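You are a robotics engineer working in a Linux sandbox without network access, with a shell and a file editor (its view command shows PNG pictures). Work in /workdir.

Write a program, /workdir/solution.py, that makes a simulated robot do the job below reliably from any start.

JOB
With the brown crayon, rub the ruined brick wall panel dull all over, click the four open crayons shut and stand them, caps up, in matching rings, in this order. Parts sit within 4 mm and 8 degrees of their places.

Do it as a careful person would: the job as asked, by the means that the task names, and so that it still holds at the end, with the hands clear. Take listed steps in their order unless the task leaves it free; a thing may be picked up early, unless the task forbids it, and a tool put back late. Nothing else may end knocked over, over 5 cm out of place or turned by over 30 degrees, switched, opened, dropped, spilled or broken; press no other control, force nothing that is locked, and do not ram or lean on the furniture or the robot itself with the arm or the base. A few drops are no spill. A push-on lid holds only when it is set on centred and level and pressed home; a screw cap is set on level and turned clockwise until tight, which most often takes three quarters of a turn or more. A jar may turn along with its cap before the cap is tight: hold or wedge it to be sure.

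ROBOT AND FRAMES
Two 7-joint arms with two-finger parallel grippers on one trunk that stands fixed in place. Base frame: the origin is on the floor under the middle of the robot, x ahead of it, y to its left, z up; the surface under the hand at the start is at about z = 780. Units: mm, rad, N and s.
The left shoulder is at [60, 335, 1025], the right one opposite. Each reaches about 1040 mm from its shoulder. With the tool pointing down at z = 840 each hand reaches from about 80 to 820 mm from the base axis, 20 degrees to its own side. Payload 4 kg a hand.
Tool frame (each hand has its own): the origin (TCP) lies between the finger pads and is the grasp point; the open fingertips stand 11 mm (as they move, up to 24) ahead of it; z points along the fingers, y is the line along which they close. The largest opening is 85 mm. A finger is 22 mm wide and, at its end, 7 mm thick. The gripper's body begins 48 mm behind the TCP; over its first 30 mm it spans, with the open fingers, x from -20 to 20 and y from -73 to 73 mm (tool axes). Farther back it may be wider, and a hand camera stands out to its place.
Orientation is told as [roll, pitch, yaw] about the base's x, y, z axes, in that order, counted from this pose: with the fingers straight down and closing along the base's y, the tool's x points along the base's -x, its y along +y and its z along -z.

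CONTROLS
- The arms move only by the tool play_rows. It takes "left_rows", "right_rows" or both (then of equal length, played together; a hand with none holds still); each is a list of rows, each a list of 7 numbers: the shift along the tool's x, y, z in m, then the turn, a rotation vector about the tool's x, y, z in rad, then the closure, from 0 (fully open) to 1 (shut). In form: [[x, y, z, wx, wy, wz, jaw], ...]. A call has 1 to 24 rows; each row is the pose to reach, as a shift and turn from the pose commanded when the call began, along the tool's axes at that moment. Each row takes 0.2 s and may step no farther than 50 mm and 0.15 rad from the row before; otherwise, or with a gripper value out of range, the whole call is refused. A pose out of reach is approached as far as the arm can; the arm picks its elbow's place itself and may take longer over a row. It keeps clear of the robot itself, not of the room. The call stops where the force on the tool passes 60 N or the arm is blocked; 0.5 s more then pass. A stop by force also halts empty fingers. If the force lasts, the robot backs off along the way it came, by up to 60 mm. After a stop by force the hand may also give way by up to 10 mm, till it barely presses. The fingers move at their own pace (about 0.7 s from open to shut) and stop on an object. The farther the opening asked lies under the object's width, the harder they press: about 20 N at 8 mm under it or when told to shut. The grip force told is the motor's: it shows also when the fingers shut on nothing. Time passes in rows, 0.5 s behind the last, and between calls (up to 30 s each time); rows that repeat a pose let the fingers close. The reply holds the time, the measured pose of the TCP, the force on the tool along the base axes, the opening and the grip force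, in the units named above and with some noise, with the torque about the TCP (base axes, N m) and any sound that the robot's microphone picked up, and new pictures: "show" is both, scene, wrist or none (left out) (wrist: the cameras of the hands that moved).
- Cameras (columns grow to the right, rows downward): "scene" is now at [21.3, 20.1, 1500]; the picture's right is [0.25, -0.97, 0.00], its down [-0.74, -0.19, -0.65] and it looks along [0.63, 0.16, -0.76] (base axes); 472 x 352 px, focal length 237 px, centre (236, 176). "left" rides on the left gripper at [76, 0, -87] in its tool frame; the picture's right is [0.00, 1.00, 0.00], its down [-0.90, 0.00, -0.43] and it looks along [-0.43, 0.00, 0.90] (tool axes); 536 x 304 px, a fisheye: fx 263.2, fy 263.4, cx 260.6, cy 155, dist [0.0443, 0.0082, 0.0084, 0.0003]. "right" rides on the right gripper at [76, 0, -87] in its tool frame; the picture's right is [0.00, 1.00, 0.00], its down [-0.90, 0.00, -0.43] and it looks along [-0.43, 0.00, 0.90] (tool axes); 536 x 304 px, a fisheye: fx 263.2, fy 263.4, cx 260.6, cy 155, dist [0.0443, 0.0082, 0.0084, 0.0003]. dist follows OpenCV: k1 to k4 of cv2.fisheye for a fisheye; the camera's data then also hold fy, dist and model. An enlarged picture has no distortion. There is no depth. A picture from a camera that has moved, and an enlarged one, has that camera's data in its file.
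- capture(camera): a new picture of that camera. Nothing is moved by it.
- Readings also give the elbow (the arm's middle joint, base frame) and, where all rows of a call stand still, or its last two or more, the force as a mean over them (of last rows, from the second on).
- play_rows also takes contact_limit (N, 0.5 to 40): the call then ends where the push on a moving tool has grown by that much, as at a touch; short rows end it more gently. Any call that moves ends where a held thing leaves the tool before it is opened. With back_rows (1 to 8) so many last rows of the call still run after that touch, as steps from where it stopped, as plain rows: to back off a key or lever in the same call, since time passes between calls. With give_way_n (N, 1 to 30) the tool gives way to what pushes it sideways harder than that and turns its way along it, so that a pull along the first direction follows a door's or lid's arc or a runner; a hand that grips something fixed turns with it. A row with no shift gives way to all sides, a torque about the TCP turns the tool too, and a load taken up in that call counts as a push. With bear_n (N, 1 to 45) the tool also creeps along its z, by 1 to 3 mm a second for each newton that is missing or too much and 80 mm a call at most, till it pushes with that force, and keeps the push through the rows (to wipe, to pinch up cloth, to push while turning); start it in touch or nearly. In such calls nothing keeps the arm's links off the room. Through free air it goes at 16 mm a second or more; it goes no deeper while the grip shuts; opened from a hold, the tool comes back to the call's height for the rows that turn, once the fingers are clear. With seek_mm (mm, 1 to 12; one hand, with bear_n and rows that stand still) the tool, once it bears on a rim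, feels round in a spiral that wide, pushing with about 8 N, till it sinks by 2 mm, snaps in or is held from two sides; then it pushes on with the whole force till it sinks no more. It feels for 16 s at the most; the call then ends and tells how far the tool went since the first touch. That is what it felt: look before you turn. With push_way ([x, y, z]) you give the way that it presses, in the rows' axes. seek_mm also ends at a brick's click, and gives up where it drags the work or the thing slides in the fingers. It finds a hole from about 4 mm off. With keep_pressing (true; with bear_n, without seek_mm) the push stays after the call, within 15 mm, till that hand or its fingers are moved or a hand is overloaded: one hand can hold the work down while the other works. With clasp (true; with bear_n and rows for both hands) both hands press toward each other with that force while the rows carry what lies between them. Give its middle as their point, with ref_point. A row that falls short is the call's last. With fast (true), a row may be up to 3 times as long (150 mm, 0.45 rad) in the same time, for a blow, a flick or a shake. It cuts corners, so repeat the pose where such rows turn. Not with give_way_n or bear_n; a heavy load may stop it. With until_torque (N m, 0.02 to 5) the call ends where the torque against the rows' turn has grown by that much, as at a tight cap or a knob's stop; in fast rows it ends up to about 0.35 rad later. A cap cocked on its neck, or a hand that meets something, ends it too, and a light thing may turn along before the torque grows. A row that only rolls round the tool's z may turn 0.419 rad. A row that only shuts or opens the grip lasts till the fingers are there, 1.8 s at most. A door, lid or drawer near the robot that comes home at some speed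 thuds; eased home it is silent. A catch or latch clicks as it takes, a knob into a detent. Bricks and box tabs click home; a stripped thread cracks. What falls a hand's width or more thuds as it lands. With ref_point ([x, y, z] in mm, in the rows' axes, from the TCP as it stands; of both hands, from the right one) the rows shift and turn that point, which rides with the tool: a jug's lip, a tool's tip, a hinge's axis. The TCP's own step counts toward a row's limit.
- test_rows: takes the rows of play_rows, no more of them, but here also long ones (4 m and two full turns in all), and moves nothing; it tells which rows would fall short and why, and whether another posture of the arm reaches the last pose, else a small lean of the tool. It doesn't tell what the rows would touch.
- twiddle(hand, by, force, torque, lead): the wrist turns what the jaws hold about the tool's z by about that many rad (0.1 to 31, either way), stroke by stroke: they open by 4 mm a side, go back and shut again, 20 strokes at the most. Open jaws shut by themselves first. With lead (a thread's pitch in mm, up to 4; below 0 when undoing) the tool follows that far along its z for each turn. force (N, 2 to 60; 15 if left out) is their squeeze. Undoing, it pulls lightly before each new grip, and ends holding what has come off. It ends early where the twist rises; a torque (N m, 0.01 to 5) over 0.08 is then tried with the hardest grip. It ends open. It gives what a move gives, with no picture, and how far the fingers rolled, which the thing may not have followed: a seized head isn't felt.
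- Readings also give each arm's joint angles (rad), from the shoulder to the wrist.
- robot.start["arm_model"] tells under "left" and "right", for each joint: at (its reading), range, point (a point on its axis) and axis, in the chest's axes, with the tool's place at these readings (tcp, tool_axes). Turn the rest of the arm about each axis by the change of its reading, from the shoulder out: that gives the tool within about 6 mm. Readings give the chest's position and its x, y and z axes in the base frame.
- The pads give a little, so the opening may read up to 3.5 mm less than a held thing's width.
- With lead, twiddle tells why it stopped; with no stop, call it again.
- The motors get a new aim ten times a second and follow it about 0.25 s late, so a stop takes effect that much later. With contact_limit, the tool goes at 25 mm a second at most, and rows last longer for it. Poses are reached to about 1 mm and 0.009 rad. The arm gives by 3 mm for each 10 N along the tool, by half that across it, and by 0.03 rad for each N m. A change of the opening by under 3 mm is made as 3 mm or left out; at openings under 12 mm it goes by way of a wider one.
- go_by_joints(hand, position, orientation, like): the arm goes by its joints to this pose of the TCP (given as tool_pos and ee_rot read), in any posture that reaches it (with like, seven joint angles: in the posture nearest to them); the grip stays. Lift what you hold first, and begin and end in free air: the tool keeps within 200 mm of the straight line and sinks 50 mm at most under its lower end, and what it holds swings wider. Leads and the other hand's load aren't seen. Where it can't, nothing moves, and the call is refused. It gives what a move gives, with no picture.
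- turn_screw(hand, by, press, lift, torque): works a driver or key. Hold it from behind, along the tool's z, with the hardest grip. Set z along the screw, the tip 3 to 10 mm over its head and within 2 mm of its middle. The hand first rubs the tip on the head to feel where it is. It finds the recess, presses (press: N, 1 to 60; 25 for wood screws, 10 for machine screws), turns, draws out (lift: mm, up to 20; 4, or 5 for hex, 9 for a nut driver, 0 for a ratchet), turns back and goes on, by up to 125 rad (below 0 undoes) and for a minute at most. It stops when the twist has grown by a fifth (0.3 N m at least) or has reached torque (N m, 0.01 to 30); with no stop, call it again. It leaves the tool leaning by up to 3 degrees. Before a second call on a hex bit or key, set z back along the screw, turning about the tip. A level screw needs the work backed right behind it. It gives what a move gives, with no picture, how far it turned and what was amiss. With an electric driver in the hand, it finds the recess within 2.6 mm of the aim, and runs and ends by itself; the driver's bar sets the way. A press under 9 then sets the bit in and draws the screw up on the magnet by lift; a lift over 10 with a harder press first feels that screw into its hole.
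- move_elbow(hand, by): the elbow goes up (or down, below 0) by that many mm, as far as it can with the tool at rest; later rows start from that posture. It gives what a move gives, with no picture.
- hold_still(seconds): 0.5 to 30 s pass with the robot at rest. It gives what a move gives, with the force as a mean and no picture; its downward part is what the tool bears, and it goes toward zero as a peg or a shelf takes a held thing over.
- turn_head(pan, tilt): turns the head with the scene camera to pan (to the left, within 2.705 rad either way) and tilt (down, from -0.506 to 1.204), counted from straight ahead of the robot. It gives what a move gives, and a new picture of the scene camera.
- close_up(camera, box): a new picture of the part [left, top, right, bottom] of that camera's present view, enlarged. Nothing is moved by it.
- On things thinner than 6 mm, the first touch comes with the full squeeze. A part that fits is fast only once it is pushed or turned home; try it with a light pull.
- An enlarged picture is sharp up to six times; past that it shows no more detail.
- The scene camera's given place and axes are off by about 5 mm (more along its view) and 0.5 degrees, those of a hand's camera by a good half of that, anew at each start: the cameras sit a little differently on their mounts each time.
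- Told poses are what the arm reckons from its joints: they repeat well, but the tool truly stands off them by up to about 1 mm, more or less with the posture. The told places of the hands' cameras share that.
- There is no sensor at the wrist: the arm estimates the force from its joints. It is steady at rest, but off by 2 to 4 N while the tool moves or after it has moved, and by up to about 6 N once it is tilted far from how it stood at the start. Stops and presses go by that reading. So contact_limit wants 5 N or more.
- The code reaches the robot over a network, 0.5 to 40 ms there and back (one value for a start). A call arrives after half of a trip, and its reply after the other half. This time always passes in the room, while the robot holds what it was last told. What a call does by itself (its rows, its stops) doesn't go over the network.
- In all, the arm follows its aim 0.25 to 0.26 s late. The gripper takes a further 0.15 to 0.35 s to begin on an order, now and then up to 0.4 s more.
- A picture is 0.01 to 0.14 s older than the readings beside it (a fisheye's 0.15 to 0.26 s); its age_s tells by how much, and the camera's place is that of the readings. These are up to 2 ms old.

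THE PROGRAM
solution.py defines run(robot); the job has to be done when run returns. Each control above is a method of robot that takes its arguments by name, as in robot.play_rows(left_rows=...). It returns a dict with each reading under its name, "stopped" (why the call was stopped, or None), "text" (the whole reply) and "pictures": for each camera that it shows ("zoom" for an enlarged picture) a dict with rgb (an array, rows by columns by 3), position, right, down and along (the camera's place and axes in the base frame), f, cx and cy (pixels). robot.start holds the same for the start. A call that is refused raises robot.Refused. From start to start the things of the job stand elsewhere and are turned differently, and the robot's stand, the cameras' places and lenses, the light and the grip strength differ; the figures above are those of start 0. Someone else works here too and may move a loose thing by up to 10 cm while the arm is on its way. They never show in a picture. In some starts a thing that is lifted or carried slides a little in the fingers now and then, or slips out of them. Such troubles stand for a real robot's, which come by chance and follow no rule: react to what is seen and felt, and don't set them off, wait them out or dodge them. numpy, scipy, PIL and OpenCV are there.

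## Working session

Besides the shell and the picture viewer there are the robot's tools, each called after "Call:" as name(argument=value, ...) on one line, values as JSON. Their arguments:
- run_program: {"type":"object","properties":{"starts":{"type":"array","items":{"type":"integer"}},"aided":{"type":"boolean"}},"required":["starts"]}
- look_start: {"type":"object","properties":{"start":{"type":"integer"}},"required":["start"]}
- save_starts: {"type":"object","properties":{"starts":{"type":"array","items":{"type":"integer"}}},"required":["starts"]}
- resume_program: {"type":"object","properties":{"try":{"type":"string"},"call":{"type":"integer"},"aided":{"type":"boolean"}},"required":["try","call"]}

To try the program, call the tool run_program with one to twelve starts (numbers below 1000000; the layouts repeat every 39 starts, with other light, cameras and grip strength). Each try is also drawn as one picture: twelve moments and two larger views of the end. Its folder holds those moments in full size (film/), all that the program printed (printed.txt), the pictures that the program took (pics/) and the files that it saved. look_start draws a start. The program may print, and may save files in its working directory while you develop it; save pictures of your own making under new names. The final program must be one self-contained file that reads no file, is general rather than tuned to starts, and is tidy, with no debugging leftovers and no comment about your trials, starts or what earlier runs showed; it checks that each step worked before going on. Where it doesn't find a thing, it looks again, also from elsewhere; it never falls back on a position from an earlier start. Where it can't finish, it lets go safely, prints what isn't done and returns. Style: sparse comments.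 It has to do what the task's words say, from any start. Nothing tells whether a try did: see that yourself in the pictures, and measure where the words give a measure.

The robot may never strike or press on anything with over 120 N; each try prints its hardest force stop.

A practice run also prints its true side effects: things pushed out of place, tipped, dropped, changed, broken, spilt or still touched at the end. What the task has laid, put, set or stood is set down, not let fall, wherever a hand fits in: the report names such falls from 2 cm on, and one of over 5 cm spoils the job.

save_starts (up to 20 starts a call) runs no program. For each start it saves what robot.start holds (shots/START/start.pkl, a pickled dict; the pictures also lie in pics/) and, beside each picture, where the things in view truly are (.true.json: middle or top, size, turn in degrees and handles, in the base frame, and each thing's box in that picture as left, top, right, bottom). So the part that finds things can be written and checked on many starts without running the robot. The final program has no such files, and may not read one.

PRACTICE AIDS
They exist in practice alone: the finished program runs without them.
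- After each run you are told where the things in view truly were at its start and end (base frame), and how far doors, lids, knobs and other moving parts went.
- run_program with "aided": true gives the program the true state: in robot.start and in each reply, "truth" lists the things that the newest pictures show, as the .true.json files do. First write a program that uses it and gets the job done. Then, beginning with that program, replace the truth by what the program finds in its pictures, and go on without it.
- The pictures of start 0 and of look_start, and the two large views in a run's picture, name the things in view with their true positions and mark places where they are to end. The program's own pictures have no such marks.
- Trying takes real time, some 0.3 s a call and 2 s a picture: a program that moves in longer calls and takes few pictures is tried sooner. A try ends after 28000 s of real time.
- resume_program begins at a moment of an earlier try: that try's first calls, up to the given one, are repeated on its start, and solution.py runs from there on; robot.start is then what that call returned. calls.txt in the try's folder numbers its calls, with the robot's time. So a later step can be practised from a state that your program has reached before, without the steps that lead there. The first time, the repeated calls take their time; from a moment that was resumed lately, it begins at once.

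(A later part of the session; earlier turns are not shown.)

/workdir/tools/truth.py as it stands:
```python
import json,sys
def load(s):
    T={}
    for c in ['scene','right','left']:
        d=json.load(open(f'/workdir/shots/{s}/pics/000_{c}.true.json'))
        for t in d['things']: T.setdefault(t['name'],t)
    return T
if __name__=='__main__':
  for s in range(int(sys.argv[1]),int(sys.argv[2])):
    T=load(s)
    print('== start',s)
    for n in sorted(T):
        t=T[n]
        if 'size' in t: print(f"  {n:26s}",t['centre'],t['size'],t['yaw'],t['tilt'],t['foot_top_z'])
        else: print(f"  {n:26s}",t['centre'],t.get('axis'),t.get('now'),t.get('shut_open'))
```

```bash
cd /workdir; cat > tools/rel.py <<'E'
import sys,pickle,numpy as np
sys.path.insert(0,'/workdir/tools')
from truth import load
allnames={}
for s in range(40):
    T=load(s)
    d=pickle.load(open(f'/workdir/shots/{s}/start.pkl','rb'))
    o=np.array(T['crayon stand']['centre']) if 'crayon stand' in T else None
    line=f"{s:2d} stand {o} {T['crayon stand']['yaw']} "
    for n in ['ruined brick wall panel','brown crayon','red crayon','green crayon','yellow crayon','brown crayon cap','red crayon cap','green crayon cap','yellow crayon cap']:
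        if n in T: line+=f"|{(np.array(T[n]['centre'])-o)[:2].astype(int).tolist()}{int(T[n]['yaw'])}"
        else: line+='|--'
    print(line)
    for n in T: allnames.setdefault(n,T[n])
for n,t in allnames.items(): print(n,{k:v for k,v in t.items() if k not in('name','box')})
E
python3 tools/rel.py
```

```text
 0 stand [660. 295. 810.] -90.0 |[4, -240]-104|[-130, -299]-128|[-105, -30]0|[-160, -30]0|[115, -365]0|[-30, -385]-90|[-30, -105]90|[-145, -155]90|[40, -355]90
 1 stand [660. 245. 810.] -90.0 |[4, -240]-104|[-130, -299]-128|[-105, -30]0|[-160, -30]0|[115, -365]0|[-30, -385]-90|[-30, -105]90|[-145, -155]90|[40, -355]90
 2 stand [710.  95. 810.] -90.0 |[3, -240]-104|[-131, -299]-128|[-105, -30]0|[-160, -30]0|[115, -365]0|[-30, -385]-90|[-30, -105]90|[-145, -155]90|[40, -355]90
 3 stand [660. 145. 810.] -90.0 |[3, -240]-104|[-131, -299]-128|[-105, -30]0|[-160, -30]0|[115, -365]0|[-30, -385]-90|[-30, -105]90|[-145, -155]90|[40, -355]90
 4 stand [660.  95. 810.] -90.0 |[3, -240]-104|[-131, -299]-128|[-105, -30]0|[-160, -30]0|[115, -365]0|[-30, -385]-90|[-30, -105]90|[-145, -155]90|[40, -355]90
 5 stand [710. 145. 810.] -90.0 |[3, -240]-104|[-131, -299]-128|[-105, -30]0|[-160, -30]0|[115, -365]0|[-30, -385]-90|[-30, -105]90|[-145, -155]90|[40, -355]90
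 6 stand [710. 195. 810.] -90.0 |[4, -240]-104|[-131, -299]-128|[-105, -30]0|[-160, -30]0|[115, -365]0|[-30, -385]-90|[-30, -105]90|[-145, -155]90|[40, -355]90
 7 stand [660. 195. 810.] -90.0 |[4, -240]-104|[-130, -298]-128|[-105, -30]0|[-160, -30]0|[115, -365]0|[-30, -385]-90|[-30, -105]90|[-145, -155]90|[40, -355]90
 8 stand [660. 295. 810.] -90.0 |[4, -240]-104|[-130, -299]-128|[-105, -30]0|[-160, -30]0|[115, -365]0|[-30, -385]-90|[-30, -105]90|[-145, -155]90|[40, -355]90
 9 stand [660. 245. 810.] -90.0 |[4, -240]-104|[-130, -299]-128|[-105, -30]0|[-160, -30]0|[115, -365]0|[-30, -385]-90|[-30, -105]90|[-145, -155]90|[40, -355]90
10 stand [710.  95. 810.] -90.0 |[3, -240]-104|[-131, -299]-128|[-105, -30]0|[-160, -30]0|[115, -365]0|[-30, -385]-90|[-30, -105]90|[-145, -155]90|[40, -355]90
11 stand [660. 145. 810.] -90.0 |[3, -240]-104|[-131, -299]-128|[-105, -30]0|[-160, -30]0|[115, -365]0|[-30, -385]-90|[-30, -105]90|[-145, -155]90|[40, -355]90
12 stand [660.  95. 810.] -90.0 |[3, -240]-104|[-131, -299]-128|[-105, -30]0|[-160, -30]0|[115, -365]0|[-30, -385]-90|[-30, -105]90|[-145, -155]90|[40, -355]90
13 stand [710. 145. 810.] -90.0 |[3, -240]-104|[-131, -299]-128|[-105, -30]0|[-160, -30]0|[115, -365]0|[-30, -385]-90|[-30, -105]90|[-145, -155]90|[40, -355]90
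14 stand [710. 195. 810.] -90.0 |[4, -240]-104|[-131, -299]-128|[-105, -30]0|[-160, -30]0|[115, -365]0|[-30, -385]-90|[-30, -105]90|[-145, -155]90|[40, -355]90
15 stand [660. 195. 810.] -90.0 |[4, -240]-104|[-131, -299]-128|[-105, -30]0|[-160, -30]0|[115, -365]0|[-30, -385]-90|[-30, -105]90|[-145, -155]90|[40, -355]90
16 stand [660. 145. 810.] -90.0 |[3, -240]-104|[-131, -299]-128|[-105, -30]0|[-160, -30]0|[115, -365]0|[-30, -385]-90|[-30, -105]90|[-145, -155]90|[40, -355]90
17 stand [660.  95. 810.] -90.0 |[3, -240]-104|[-131, -299]-128|[-105, -30]0|[-160, -30]0|[115, -365]0|[-30, -385]-90|[-30, -105]90|[-145, -155]90|[40, -355]90
18 stand [710. 145. 810.] -90.0 |[3, -240]-104|[-131, -299]-128|[-105, -30]0|[-160, -30]0|[115, -365]0|[-30, -385]-90|[-30, -105]90|[-145, -155]90|[40, -355]90
19 stand [710. 195. 810.] -90.0 |[4, -240]-104|[-131, -299]-128|[-105, -30]0|[-160, -30]0|[115, -365]0|[-30, -385]-90|[-30, -105]90|[-145, -155]90|[40, -355]90
20 stand [660. 195. 810.] -90.0 |[4, -240]-104|[-131, -299]-128|[-105, -30]0|[-160, -30]0|[115, -365]0|[-30, -385]-90|[-30, -105]90|[-145, -155]90|[40, -355]90
21 stand [660.  95. 810.] -90.0 |[3, -240]-104|[-131, -299]-128|[-105, -30]0|[-160, -30]0|[115, -365]0|[-30, -385]-90|[-30, -105]90|[-145, -155]90|[40, -355]90
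22 stand [710. 145. 810.] -90.0 |[3, -240]-104|[-131, -299]-128|[-105, -30]0|[-160, -30]0|[115, -365]0|[-30, -385]-90|[-30, -105]90|[-145, -155]90|[40, -355]90
23 stand [710. 195. 810.] -90.0 |[4, -240]-104|[-131, -299]-128|[-105, -30]0|[-160, -30]0|[115, -365]0|[-30, -385]-90|[-30, -105]90|[-145, -155]90|[40, -355]90
24 stand [660. 195. 810.] -90.0 |[4, -240]-104|[-131, -299]-128|[-105, -30]0|[-160, -30]0|[115, -365]0|[-30, -385]-90|[-30, -105]90|[-145, -155]90|[40, -355]90
25 stand [710. 195. 810.] -90.0 |[4, -240]-104|[-131, -299]-128|[-105, -30]0|[-160, -30]0|[115, -365]0|[-30, -385]-90|[-30, -105]90|[-145, -155]90|[40, -355]90
26 stand [660. 195. 810.] -90.0 |[4, -240]-104|[-131, -299]-128|[-105, -30]0|[-160, -30]0|[115, -365]0|[-30, -385]-90|[-30, -105]90|[-145, -155]90|[40, -355]90
27 stand [660. 195. 810.] -90.0 |[4, -240]-104|[-131, -299]-128|[-105, -30]0|[-160, -30]0|[115, -365]0|[-30, -385]-90|[-30, -105]90|[-145, -155]90|[40, -355]90
28 stand [660. 195. 810.] -90.0 |[4, -240]-104|[-130, -298]-128|[-105, -30]0|[-160, -30]0|[115, -365]0|[-30, -385]-90|[-30, -105]90|[-145, -155]90|[40, -355]90
29 stand [660. 195. 810.] -90.0 |[4, -240]-104|[-130, -298]-128|[-105, -30]0|[-160, -30]0|[115, -365]0|[-30, -385]-90|[-30, -105]90|[-145, -155]90|[40, -355]90
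30 stand [660. 195. 810.] -90.0 |[4, -240]-104|[-130, -298]-128|[-105, -30]0|[-160, -30]0|[115, -365]0|[-30, -385]-90|[-30, -105]90|[-145, -155]90|[40, -355]90
31 stand [660. 195. 810.] -90.0 |[4, -240]-104|[-131, -299]-128|[-105, -30]0|[-160, -30]0|[115, -365]0|[-30, -385]-90|[-30, -105]90|[-145, -155]90|[40, -355]90
32 stand [660. 195. 810.] -90.0 |[4, -240]-104|[-131, -299]-128|[-105, -30]0|[-160, -30]0|[115, -365]0|[-30, -385]-90|[-30, -105]90|[-145, -155]90|[40, -355]90
33 stand [660. 195. 810.] -90.0 |[4, -240]-104|[-131, -299]-128|[-105, -30]0|[-160, -30]0|[115, -365]0|[-30, -385]-90|[-30, -105]90|[-145, -155]90|[40, -355]90
34 stand [660. 195. 810.] -90.0 |[4, -240]-104|[-131, -299]-128|[-105, -30]0|[-160, -30]0|[115, -365]0|[-30, -385]-90|[-30, -105]90|[-145, -155]90|[40, -355]90
35 stand [660. 195. 810.] -90.0 |[4, -240]-104|[-131, -299]-128|[-105, -30]0|[-160, -30]0|[115, -365]0|[-30, -385]-90|[-30, -105]90|[-145, -155]90|[40, -355]90
36 stand [660. 195. 810.] -90.0 |[4, -240]-104|[-131, -299]-128|[-105, -30]0|[-160, -30]0|[115, -365]0|[-30, -385]-90|[-30, -105]90|[-145, -155]90|[40, -355]90
37 stand [660. 195. 810.] -90.0 |[4, -240]-104|[-131, -299]-128|[-105, -30]0|[-160, -30]0|[115, -365]0|[-30, -385]-90|[-30, -105]90|[-145, -155]90|[40, -355]90
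38 stand [660. 195. 810.] -90.0 |[4, -240]-104|[-131, -299]-128|[-105, -30]0|[-160, -30]0|[115, -365]0|[-30, -385]-90|[-30, -105]90|[-145, -155]90|[40, -355]90
39 stand [660. 295. 810.] -90.0 |[4, -240]-104|[-130, -299]-128|[-105, -30]0|[-160, -30]0|[115, -365]0|[-30, -385]-90|[-30, -105]90|[-145, -155]90|[40, -355]90
brown crayon {'centre': [530.0, -4.0, 794.0], 'size': [14.0, 14.0, 85.0], 'yaw': -128.0, 'tilt': 90, 'foot_top_z': [786.0, 801.0]}
ruined brick wall panel {'centre': [664.0, 55.0, 790.0], 'size': [146.0, 110.0, 6.0], 'yaw': -104.0, 'tilt': 0, 'foot_top_z': [786.0, 793.0]}
crayon stand {'centre': [660.0, 295.0, 810.0], 'size': [98.0, 98.0, 48.0], 'yaw': -90.0, 'tilt': 0, 'foot_top_z': [786.0, 834.0]}
red crayon {'centre': [555.0, 265.0, 794.0], 'size': [14.0, 14.0, 85.0], 'yaw': 0.0, 'tilt': 90, 'foot_top_z': [786.0, 801.0]}
green crayon {'centre': [500.0, 265.0, 794.0], 'size': [14.0, 14.0, 85.0], 'yaw': 0.0, 'tilt': 90, 'foot_top_z': [786.0, 801.0]}
yellow crayon {'centre': [775.0, -70.0, 794.0], 'size': [14.0, 14.0, 85.0], 'yaw': 0.0, 'tilt': 90, 'foot_top_z': [786.0, 801.0]}
red crayon cap {'centre': [630.0, 190.0, 794.0], 'size': [15.0, 15.0, 40.0], 'yaw': 90.0, 'tilt': 90, 'foot_top_z': [786.0, 801.0]}
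brown crayon cap {'centre': [630.0, -90.0, 806.0], 'size': [15.0, 15.0, 40.0], 'yaw': -90.0, 'tilt': 0, 'foot_top_z': [786.0, 826.0]}
green crayon cap {'centre': [515.0, 140.0, 794.0], 'size': [15.0, 15.0, 40.0], 'yaw': 90.0, 'tilt': 90, 'foot_top_z': [786.0, 801.0]}
yellow crayon cap {'centre': [700.0, -60.0, 794.0], 'size': [15.0, 15.0, 40.0], 'yaw': 90.0, 'tilt': 90, 'foot_top_z': [786.0, 801.0]}
brown crayon twist knob {'centre': [497.0, -44.0, 794.0], 'handles': [[497.0, -44.0, 794.0]], 'moves': 'turns', 'axis': [0.63, 0.78, 0.0], 'pivot': [491.0, -51.0, 794.0], 'now': 1260.0, 'shut_open': [0.0, 1260.0]}
wet paste panel {'centre': [520.0, -225.0, 782.0], 'size': [100.0, 75.0, 4.0], 'yaw': -96.0, 'tilt': 0, 'foot_top_z': [780.0, 784.0]}
green crayon stick {'centre': [500.0, 226.0, 794.0], 'moves': 'slides', 'axis': [0.0, -1.0, 0.0], 'now': 14.0, 'shut_open': [0.0, 28.0]}
green crayon twist knob {'centre': [500.0, 317.0, 794.0], 'handles': [[500.0, 317.0, 794.0]], 'moves': 'turns', 'axis': [0.0, -1.0, 0.0], 'pivot': [500.0, 326.0, 794.0], 'now': 630.0, 'shut_open': [0.0, 1260.0]}
red crayon stick {'centre': [555.0, 226.0, 794.0], 'moves': 'slides', 'axis': [0.0, -1.0, 0.0], 'now': 14.0, 'shut_open': [0.0, 28.0]}
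red crayon twist knob {'centre': [555.0, 317.0, 794.0], 'handles': [[555.0, 317.0, 794.0]], 'moves': 'turns', 'axis': [0.0, -1.0, 0.0], 'pivot': [555.0, 326.0, 794.0], 'now': 630.0, 'shut_open': [0.0, 1260.0]}
brown crayon stick {'centre': [563.0, -12.0, 794.0], 'moves': 'slides', 'axis': [0.63, 0.78, 0.0], 'now': 28.0, 'shut_open': [0.0, 28.0]}
powdered panel {'centre': [700.0, -380.0, 782.0], 'size': [100.0, 75.0, 4.0], 'yaw': -82.0, 'tilt': 0, 'foot_top_z': [780.0, 784.0]}
glazed brick panel {'centre': [575.0, 330.0, 782.0], 'size': [100.0, 75.0, 4.0], 'yaw': -85.0, 'tilt': 0, 'foot_top_z': [780.0, 784.0]}
backing board {'centre': [620.0, 345.0, 781.0], 'size': [110.0, 85.0, 2.0], 'yaw': -94.0, 'tilt': 0, 'foot_top_z': [780.0, 782.0]}
heat tool switch {'centre': [596.0, -441.0, 840.0], 'handles': [[596.0, -441.0, 841.0]], 'moves': 'slides', 'axis': [0.21, 0.98, 0.0], 'now': 0.0, 'shut_open': [0.0, 14.0]}
heat tool {'centre': [599.0, -624.0, 807.0], 'size': [252.0, 78.0, 57.0], 'yaw': -102.0, 'tilt': 0, 'foot_top_z': [778.0, 836.0]}
```

```bash
cd /workdir; mkdir -p view; python3 -c "
import cv2,numpy as np
for s in [0,3]:
  for c in ['left','right','scene']:
    im=cv2.imread(f'shots/{s}/pics/000_{c}.png')
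    cv2.imwrite(f'view/s{s}_{c}.png',cv2.resize(im,None,fx=3,fy=3,interpolation=cv2.INTER_CUBIC))
"
```

```text
(no output)
```

View /workdir/view/s0_left.png

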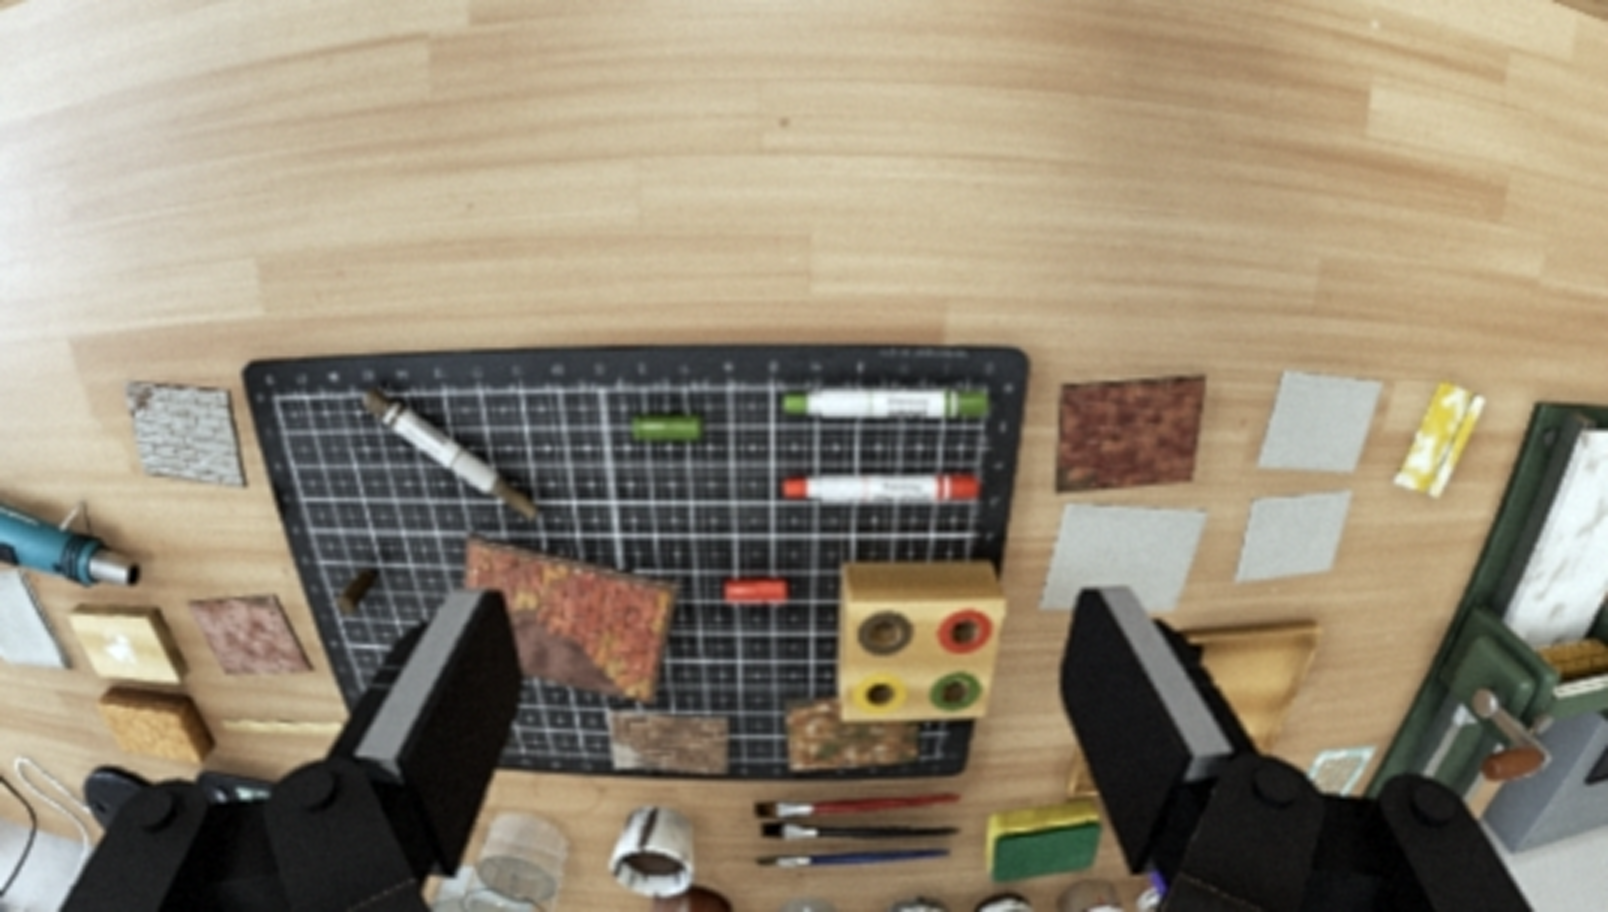

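View /workdir/view/s0_scene.png

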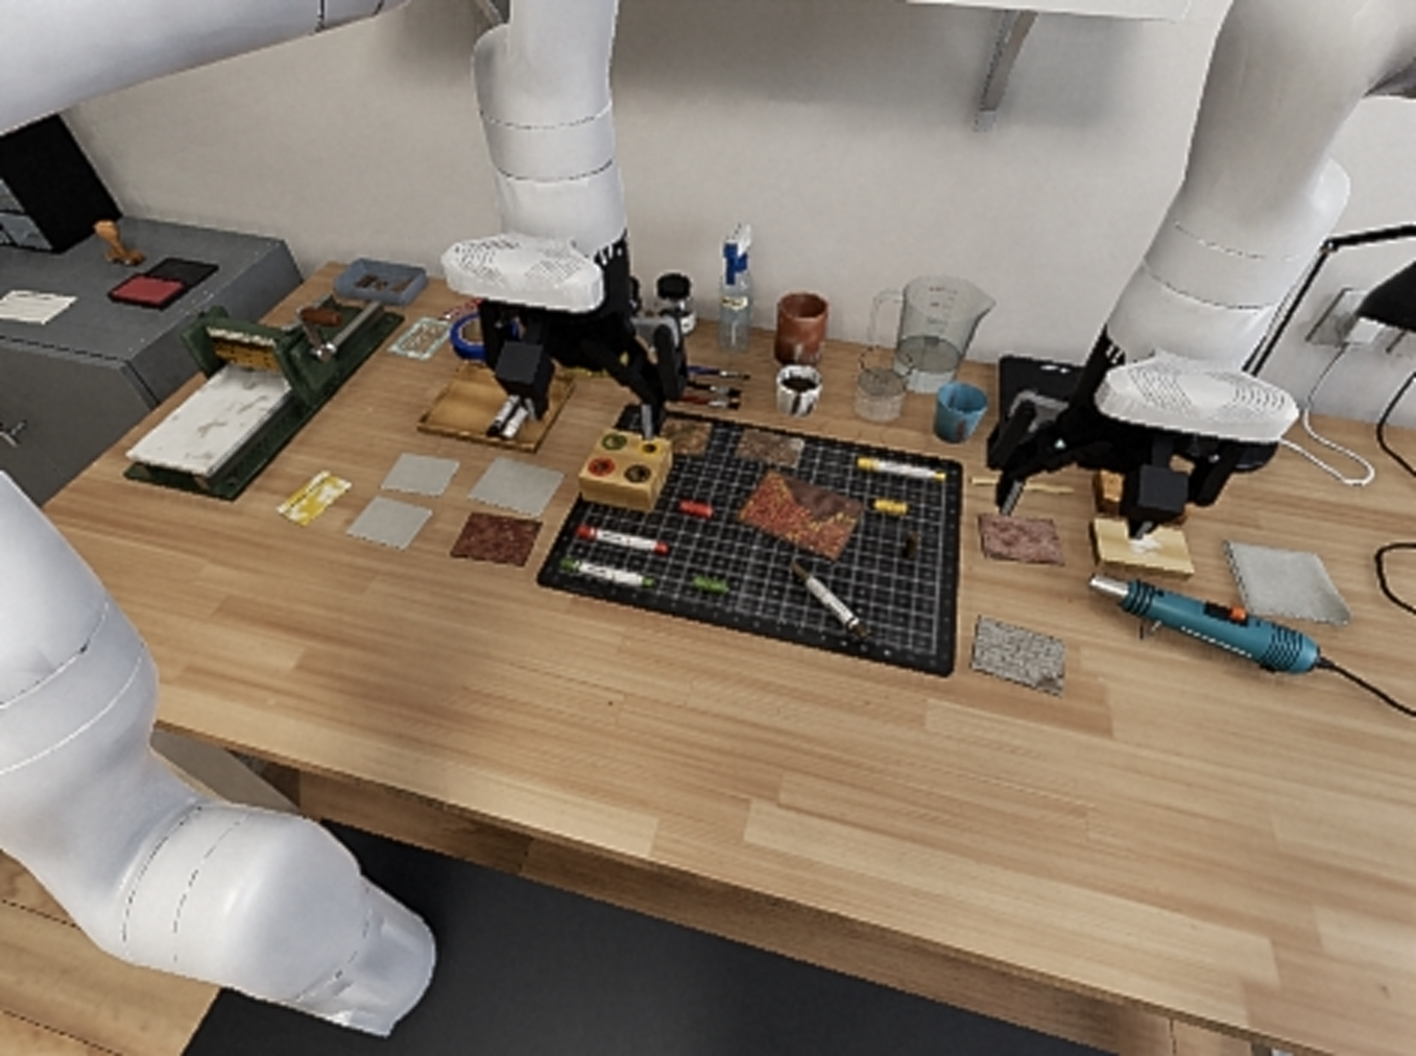

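```bash
cd /workdir; mkdir -p dev; cat > dev/base.py <<'E'
import math
import numpy as np
import cv2
from scipy.spatial.transform import Rotation as Rot

R0 = np.diag([-1.0, 1.0, -1.0])
UP = np.array([0.0, 0.0, 1.0])


def unit(v):
    v = np.asarray(v, float)
    return v / np.linalg.norm(v)


def from_rpy(rpy):
    return Rot.from_euler('xyz', rpy).as_matrix() @ R0


def to_rpy(R):
    return Rot.from_matrix(R @ R0).as_euler('xyz')


def rotv(v):
    return Rot.from_rotvec(v).as_matrix()


def down(yaw):
    return from_rpy([0, 0, yaw])


class Bot:
    def __init__(self, robot):
        self.r = robot
        self.last = robot.start
        self.jaw = {h: (0.0 if robot.start[h + '_finger_gap'] > 80 else 1.0) for h in ('left', 'right')}

    def take(self, res):
        if 'left_tool_pos' in res:
            self.last = res
        return res

    def pos(self, h):
        return np.array(self.last[h + '_tool_pos'], float)

    def rot(self, h):
        return from_rpy(self.last[h + '_ee_rot'])

    def force(self, h):
        return np.array(self.last[h + '_ft_force'], float)

    def gap(self, h):
        return self.last[h + '_finger_gap']

    def joints(self, h):
        return np.array(self.last[h + '_joint angles'], float)

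    def rows(self, h, poses, jaw=None):
        p0, r0 = self.pos(h), self.rot(h)
        j = self.jaw[h] if jaw is None else jaw
        return [[*(r0.T @ (p - p0) / 1000), *Rot.from_matrix(r0.T @ R).as_rotvec(), j] for p, R in poses]

    def line(self, p0, r0, p1, r1, step=40, turn=0.13):
        w = Rot.from_matrix(r0.T @ r1).as_rotvec()
        n = max(1, math.ceil(np.linalg.norm(p1 - p0) / step), math.ceil(np.linalg.norm(w) / turn))
        return [(p0 + (p1 - p0) * k / n, r0 @ rotv(w * k / n)) for k in range(1, n + 1)]

    def move(self, h, p=None, R=None, jaw=None, step=40, turn=0.13, **kw):
        p = self.pos(h) if p is None else np.array(p, float)
        R = self.rot(h) if R is None else R
        if jaw is not None:
            self.jaw[h] = jaw
        path = self.line(self.pos(h), self.rot(h), p, R, step, turn)
        while path:
            part, path = path[:22], path[22:]
            res = self.take(self.r.play_rows(**{h + '_rows': self.rows(h, part)}, **kw))
            if res['stopped']:
                break
        return res

    def grip(self, h, jaw, n=1):
        self.jaw[h] = jaw
        return self.take(self.r.play_rows(**{h + '_rows': [[0, 0, 0, 0, 0, 0, jaw]] * n}))


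def project(pic, P):
    d = np.asarray(P, float) - pic['position']
    x, y, z = d @ pic['right'], d @ pic['down'], d @ pic['along']
    if pic.get('model') == 'fisheye':
        r = np.hypot(x, y)
        t = np.arctan2(r, z)
        k = pic['dist']
        s = t * (1 + k[0] * t**2 + k[1] * t**4 + k[2] * t**6 + k[3] * t**8) / np.maximum(r, 1e-9)
        return np.stack([pic['cx'] + pic['f'] * x * s, pic['cy'] + pic['fy'] * y * s], -1)
    return np.stack([pic['cx'] + pic['f'] * x / z, pic['cy'] + pic.get('fy', pic['f']) * y / z], -1)
E
cat > dev/e1.py <<'E'
def run(robot):
    b = Bot(robot)
    T = {t['name']: t for t in robot.start['truth']}
    print(robot.start['truth'][:2])
    def zoom(h, P, half):
        pic = robot.capture(camera=h)['pictures'][h]
        u, v = project(pic, P)
        r = robot.close_up(camera=h, box=[int(u-half), int(v-half*0.6), int(u+half), int(v+half*0.6)])
        z = r['pictures']['zoom']
        print({k: (v if k != 'rgb' else v.shape) for k, v in z.items()})
        print(r['text'])
    for n, h, half, dz in [('ruined brick wall panel','right',130,130),('brown crayon','right',110,100),('brown crayon cap','right',60,90),('yellow crayon','right',110,100),('yellow crayon cap','right',60,90)]:
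        c = np.array(T[n]['centre'])
        r = b.move(h, c + [-20, 0, dz], down(0))
        print(r['text'])
        zoom(h, c, half)
    b.move('right', [450,-250,1000])
    for n, h, half, dz in [('crayon stand','left',110,130),('red crayon','left',110,100),('red crayon cap','left',60,90),('green crayon cap','left',60,90)]:
        c = np.array(T[n]['centre'])
        r = b.move(h, c + [-20, 0, dz], down(0))
        zoom(h, c, half)
E
cat dev/base.py dev/e1.py > solution.py
```

```text
(no output)
```

Call:
run_program(starts=[0], aided=true)

```text
start 0: the program ran to its end; ended at 19 s after 28 calls; force stops 0; side effects: none; picture: runs/004_start0/film.png
truly, at the start (base frame, mm): brown crayon middle [530.0, -4.0, 794.0], turned -128.0 degrees; ruined brick wall panel middle [664.0, 55.0, 790.0], turned -104.0 degrees; crayon stand middle [660.0, 295.0, 810.0], turned -90.0 degrees; red crayon middle [555.0, 265.0, 794.0], turned 0.0 degrees; green crayon middle [500.0, 265.0, 794.0], turned 0.0 degrees; yellow crayon middle [775.0, -70.0, 794.0], turned 0.0 degrees; red crayon cap middle [630.0, 190.0, 794.0], turned 90.0 degrees; brown crayon cap middle [630.0, -90.0, 806.0], turned -90.0 degrees; green crayon cap middle [515.0, 140.0, 794.0], turned 90.0 degrees; yellow crayon cap middle [700.0, -60.0, 794.0], turned 90.0 degrees; brown crayon twist knob middle [497.0, -44.0, 794.0], turned to 1260.0 degrees (shut 0.0, open 1260.0); wet paste panel middle [520.0, -225.0, 782.0], turned -96.0 degrees; green crayon stick middle [500.0, 226.0, 794.0], slid to 14.0 (shut 0.0, open 28.0); green crayon twist knob middle [500.0, 317.0, 794.0], turned to 630.0 degrees (shut 0.0, open 1260.0); red crayon stick middle [555.0, 226.0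, 794.0], slid to 14.0 (shut 0.0, open 28.0); red crayon twist knob middle [555.0, 317.0, 794.0], turned to 630.0 degrees (shut 0.0, open 1260.0)
truly, at the end (base frame, mm): brown crayon middle [530.0, -4.0, 794.0], turned -128.0 degrees; ruined brick wall panel middle [664.0, 55.0, 790.0], turned -104.0 degrees; crayon stand middle [660.0, 295.0, 810.0], turned -90.0 degrees; red crayon middle [555.0, 265.0, 794.0], turned 0.0 degrees; green crayon middle [500.0, 265.0, 794.0], turned 0.0 degrees; yellow crayon middle [775.0, -70.0, 794.0], turned 0.0 degrees; red crayon cap middle [630.0, 190.0, 794.0], turned 90.0 degrees; brown crayon cap middle [630.0, -90.0, 806.0], turned -90.0 degrees; green crayon cap middle [515.0, 140.0, 794.0], turned 90.0 degrees; yellow crayon cap middle [700.0, -60.0, 794.0], turned 90.0 degrees; green crayon stick middle [500.0, 226.0, 794.0], slid to 14.0 (shut 0.0, open 28.0); red crayon stick middle [555.0, 226.0, 794.0], slid to 14.0 (shut 0.0, open 28.0); brown crayon stick middle [563.0, 38.0, 794.0], slid to 28.0 (shut 0.0, open 28.0); glass craft mat middle [645.0, 100.0, 783.0], turned -90.0 degrees; green crayon twist knob middle [500.0, 317.0, 794.0], turned to 630.0 degrees (shut 0.0, open 1260.0); brown crayon twist knob middle [497.0, -44.0, 794.0], turned to 1260.0 degrees (shut 0.0, open 1260.0)
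truly, parts that move: brown crayon twist knob turns from 0 (shut) to 1260 (open) degrees: 1260 at the start, 1260 to 1260 on the way, 1260 at the end; green crayon stick slides from 0 (shut) to 28 (open) mm: 14 at the start, 14 to 14 on the way, 14 at the end; green crayon twist knob turns from 0 (shut) to 1260 (open) degrees: 630 at the start, 630 to 630 on the way, 630 at the end; red crayon stick slides from 0 (shut) to 28 (open) mm: 14 at the start, 14 to 14 on the way, 14 at the end; red crayon twist knob turns from 0 (shut) to 1260 (open) degrees: 630 at the start, 630 to 630 on the way, 630 at the end; brown crayon stick slides from 0 (shut) to 28 (open) mm: 28 at the start, 28 to 28 on the way, 28 at the end; yellow crayon twist knob turns from 0 (shut) to 1260 (open) degrees: 630 at the start, 630 to 630 on the way, 630 at the end; yellow crayon stick slides from 0 (shut) to 28 (open) mm: 14 at the start, 14 to 14 on the way, 14 at the end
-0.0015,  0.4328]), 'along': array([ 4.328e-01,  6.000e-04, -9.015e-01]), 'f': 580.1, 'cx': 255.9, 'cy': 175.9, 'age_s': 0.19, 'rgb': (536, 536, 3)}
2.20 times; it has an f, cx and cy of its own
clock: 8.9
left_tool_pos: [409.8, 208.1, 1137.6]
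left_ee_rot: [0.0, 0.0, 0.0]
left_ft_force: [-2.2, 1.1, -1.0]
left_moment: [-0.03, -0.43, 0.23]
left_finger_gap: 85.2
left_gripper_force: 0.0
left_joint angles: [-0.077, 0.166, -0.501, 1.407, 0.079, 1.592, 2.726]
left_elbow: [125.1, 341.0, 1440.0]
right_tool_pos: [680.3, -60.4, 884.8]
right_ee_rot: [0.0, -0.002, -0.002]
right_ft_force: [-1.6, 1.1, 0.3]
right_moment: [-0.17, -0.23, -0.1]
right_finger_gap: 85.2
right_gripper_force: 0.2
right_joint angles: [0.297, 1.08, -0.419, 0.642, 0.37, 1.464, 2.597]
right_elbow: [415.9, -228.1, 1224.9]
right joints allow a turn about the tool's z of: [5.934, -0.524]
chest position: [0.1, 0.0, 1024.7]
chest axes: [[1.0, 0.0, 0.0], [0.0, 1.0, 0.0], [0.0, 0.0, 1.0]]
head pan, tilt: [0.255, 0.862]
{'position': array([603.7, -60.5, 972.2]), 'right': array([0.0017, 1.    , 0.    ]), 'down': array([ 0.9018, -0.0016,  0.4321]), 'along': array([ 4.321e-01, -8.000e-04, -9.018e-01]), 'f': 1146.3, 'cx': 265.9, 'cy': 213.8, 'age_s': 0.176, 'rgb': (536, 536, 3)}
4.36 times; it has an f, cx and cy of its own
{'position': array([ 564.2,  296.1, 1027.7]), 'right': array([ 0.0011,  1.    , -0.001 ]), 'down': array([ 9.035e-01, -6.000e-04,  4.286e-01]), 'along': array([ 0.4286, -0.0013, -0.9035]), 'f': 594.2, 'cx': 272.1, 'cy': 287.9, 'age_s': 0.232, 'rgb': (536, 536, 3)}
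2.26 times; it has an f, cx and cy of its own
{'position': array([458.9, 265.4, 980.5]), 'right': array([0.001 , 1.    , 0.0025]), 'down': array([ 0.9011, -0.002 ,  0.4335]), 'along': array([ 0.4335,  0.0017, -0.9011]), 'f': 594.8, 'cx': 272.1, 'cy': 250.2, 'age_s': 0.22, 'rgb': (536, 536, 3)}
2.26 times; it has an f, cx and cy of its own
{'position': array([533.2, 190.1, 972. ]), 'right': array([7.0e-04, 1.0e+00, 2.2e-03]), 'down': array([ 0.9009, -0.0016,  0.4341]), 'along': array([ 0.4341,  0.0016, -0.9009]), 'f': 1146.3, 'cx': 270.7, 'cy': 213.8, 'age_s': 0.241, 'rgb': (536, 536, 3)}
4.36 times; it has an f, cx and cy of its own
{'position': array([418.6, 138.9, 970.9]), 'right': array([0.0013, 1.    , 0.0011]), 'down': array([ 0.9024, -0.0017,  0.431 ]), 'along': array([ 4.310e-01,  5.000e-04, -9.024e-01]), 'f': 1146.3, 'cx': 265.9, 'cy': 204.8, 'age_s': 0.23, 'rgb': (536, 536, 3)}
4.36 times; it has an f, cx and cy of its own
```

```bash
cd /workdir; ls -R runs/004_start0; cat runs/004_start0/calls.txt; head -60 runs/004_start0/printed.txt
```

```text
runs/004_start0:
calls.txt
film
film.png
pics
printed.txt
solution.py

runs/004_start0/film:
00_0s.png
01_0s.png
02_6s.png
03_6s.png
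04_6s.png
05_11s.png
06_11s.png
07_17s.png
08_17s.png
09_17s.png
10_19s.png
11_19s.png

runs/004_start0/pics:
000_left.json
000_left.png
000_right.json
000_right.png
000_scene.json
000_scene.png
002_right.json
002_right.png
003_zoom.json
003_zoom.png
005_right.json
005_right.png
006_zoom.json
006_zoom.png
009_right.json
009_right.png
010_zoom.json
010_zoom.png
012_right.json
012_right.png
013_zoom.json
013_zoom.png
015_right.json
015_right.png
016_zoom.json
016_zoom.png
020_left.json
020_left.png
021_zoom.json
021_zoom.png
023_left.json
023_left.png
024_zoom.json
024_zoom.png
027_left.json
027_left.png
028_zoom.json
028_zoom.png
030_left.json
030_left.png
031_zoom.json
031_zoom.png
1 2.5 s play_rows
2 2.5 s capture
3 2.5 s close_up
4 4.2 s play_rows
5 4.2 s capture
6 4.2 s close_up
7 5.5 s play_rows
8 5.5 s capture
9 5.6 s close_up
10 7.5 s play_rows
11 7.5 s capture
12 7.6 s close_up
13 8.9 s play_rows
14 8.9 s capture
15 8.9 s close_up
16 11.3 s play_rows
17 13.4 s play_rows
18 13.4 s capture
19 13.4 s close_up
20 15.2 s play_rows
21 15.2 s capture
22 15.3 s close_up
23 17.1 s play_rows
24 17.1 s capture
25 17.1 s close_up
26 19.2 s play_rows
27 19.2 s capture
28 19.2 s close_up
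[{'name': 'brown crayon', 'centre': [530.0, -4.0, 794.0], 'size': [14.0, 14.0, 85.0], 'yaw': -128.0, 'tilt': 90, 'foot_top_z': [786.0, 801.0]}, {'name': 'ruined brick wall panel', 'centre': [664.0, 55.0, 790.0], 'size': [146.0, 110.0, 6.0], 'yaw': -104.0, 'tilt': 0, 'foot_top_z': [786.0, 793.0]}]
clock: 2.5
left_tool_pos: [409.7, 208.1, 1137.8]
left_ee_rot: [0.0, 0.0, 0.0]
left_ft_force: [0.2, 0.1, 0.0]
left_moment: [0.0, 0.1, 0.08]
left_finger_gap: 85.2
left_gripper_force: 0.1
left_joint angles: [-0.077, 0.164, -0.501, 1.407, 0.079, 1.592, 2.726]
left_elbow: [125.1, 341.0, 1440.0]
right_tool_pos: [643.9, 55.1, 919.7]
right_ee_rot: [0.0, 0.002, 0.0]
right_ft_force: [-0.7, 1.2, 0.3]
right_moment: [-0.14, -0.02, 0.0]
right_finger_gap: 85.2
right_gripper_force: 0.1
right_joint angles: [0.531, 1.204, -0.51, 0.244, 0.478, 1.724, 2.491]
right_elbow: [400.9, -137.0, 1178.9]
right joints allow a turn about the tool's z of: [5.585, -0.524]
chest position: [-0.0, 0.0, 1024.7]
chest axes: [[1.0, 0.0, 0.0001], [0.0, 1.0, 0.0], [-0.0001, 0.0, 1.0]]
head pan, tilt: [0.255, 0.862]
{'position': array([ 567.2,   55.5, 1007.2]), 'right': array([ 7.e-04,  1.e+00, -1.e-04]), 'down': array([ 9.027e-01, -5.000e-04,  4.304e-01]), 'along': array([ 4.304e-01, -4.000e-04, -9.027e-01]), 'f': 488.0, 'cx': 269.1, 'cy': 282.9, 'age_s': 0.196, 'rgb': (536, 536, 3)}
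1.85 times; it has an f, cx and cy of its own
clock: 4.2
left_tool_pos: [409.9, 208.2, 1137.7]
left_ee_rot: [0.0, 0.0, 0.0]
left_ft_force: [-0.8, 0.9, -0.2]
left_moment: [-0.09, -0.01, 0.07]
left_finger_gap: 85.2
left_gripper_force: 0.1
left_joint angles: [-0.079, 0.164, -0.501, 1.407, 0.079, 1.592, 2.726]
left_elbow: [125.1, 341.0, 1440.0]
right_tool_pos: [509.7, -4.5, 894.3]
right_ee_rot: [0.001, -0.005, 0.0]
right_ft_force: [3.3, 3.0, 0.5]
right_moment: [-0.44, 0.61, -0.03]
right_finger_gap: 85.2
right_gripper_force: 0.0
right_joint angles: [0.325, 0.784, -0.576, 1.316, 0.435, 1.161, 2.204]
right_elbow: [341.0, -242.0, 1325.1]
right joints allow a turn about the tool's z of: [6.283, -1.222]
chest position: [0.1, 0.0, 1024.7]
chest axes: [[1.0, 0.0, 0.0], [0.0, 1.0, 0.0], [0.0, 0.0, 1.0]]
head pan, tilt: [0.255, 0.862]
{'position': array([432.9,  -4.7, 981.1]), 'right': array([0.0017, 1.    , 0.0015]), 'down': array([ 0.9002, -0.0022,  0.4354]), 'along': array([ 4.354e-01,  7.000e-04, -9.002e-01]), 'f': 594.5, 'cx': 266.7, 'cy': 250.2, 'age_s': 0.17, 'rgb': (536, 536, 3)}
2.26 times; it has an f, cx and cy of its own
clock: 5.5
left_tool_pos: [409.7, 208.1, 1137.8]
left_ee_rot: [0.0, 0.0, 0.0]
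left_ft_force: [-1.3, 1.1, -0.3]
left_moment: [-0.04, -0.18, 0.24]
left_finger_gap: 85.2
left_gripper_force: 0.1
left_joint angles: [-0.077, 0.164, -0.501, 1.407, 0.079, 1.59, 2.726]
left_elbow: [125.1, 341.0, 1440.0]
right_tool_pos: [610.4, -89.5, 895.4]
right_ee_rot: [0.002, 0.004, 0.002]
right_ft_force: [0.3, 2.4, 2.5]
right_moment: [-0.36, 0.09, 0.06]
```

View /workdir/runs/004_start0/film.png

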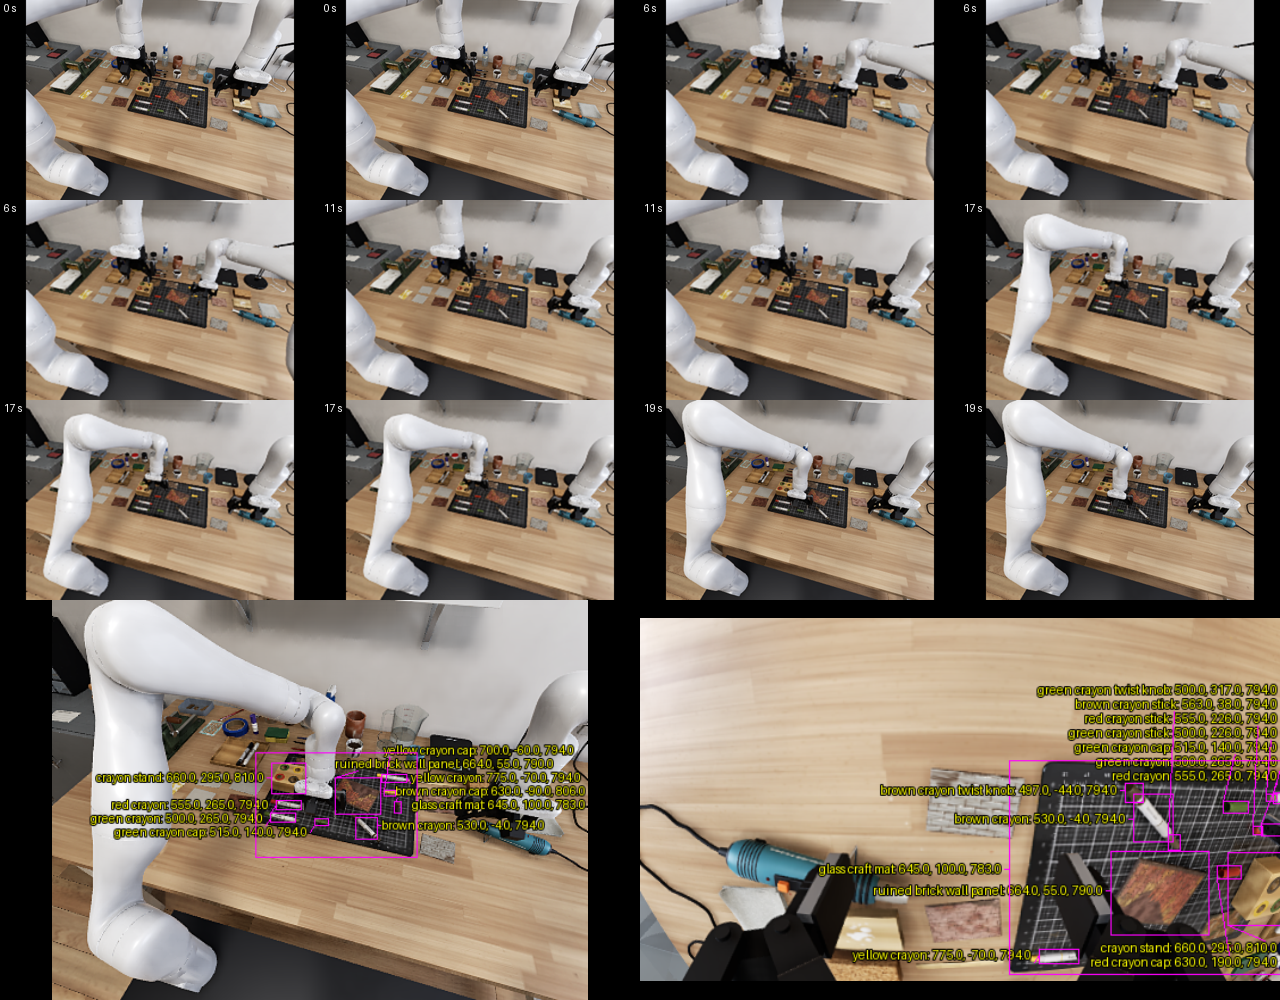

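```bash
cd /workdir; cat > tools/mont.py <<'E'
import sys,cv2,numpy as np
out=sys.argv[1]; cols=int(sys.argv[2]); sc=float(sys.argv[3]); fs=sys.argv[4:]
ims=[cv2.imread(f) for f in fs]
ims=[cv2.resize(i,None,fx=sc,fy=sc,interpolation=cv2.INTER_CUBIC if sc>1 else cv2.INTER_AREA) for i in ims]
H=max(i.shape[0] for i in ims);W=max(i.shape[1] for i in ims)
rows=(len(ims)+cols-1)//cols
M=np.zeros((H*rows,W*cols,3),np.uint8)
for k,i in enumerate(ims):
    y,x=k//cols*H,k%cols*W
    M[y:y+i.shape[0],x:x+i.shape[1]]=i
    cv2.putText(M,fs[k].split('/')[-1][:-4],(x+3,y+14),0,0.45,(0,255,255),1)
cv2.imwrite(out,M)
E
python3 tools/mont.py view/m.png 3 1 runs/004_start0/pics/*zoom.png
```

```text
(no output)
```

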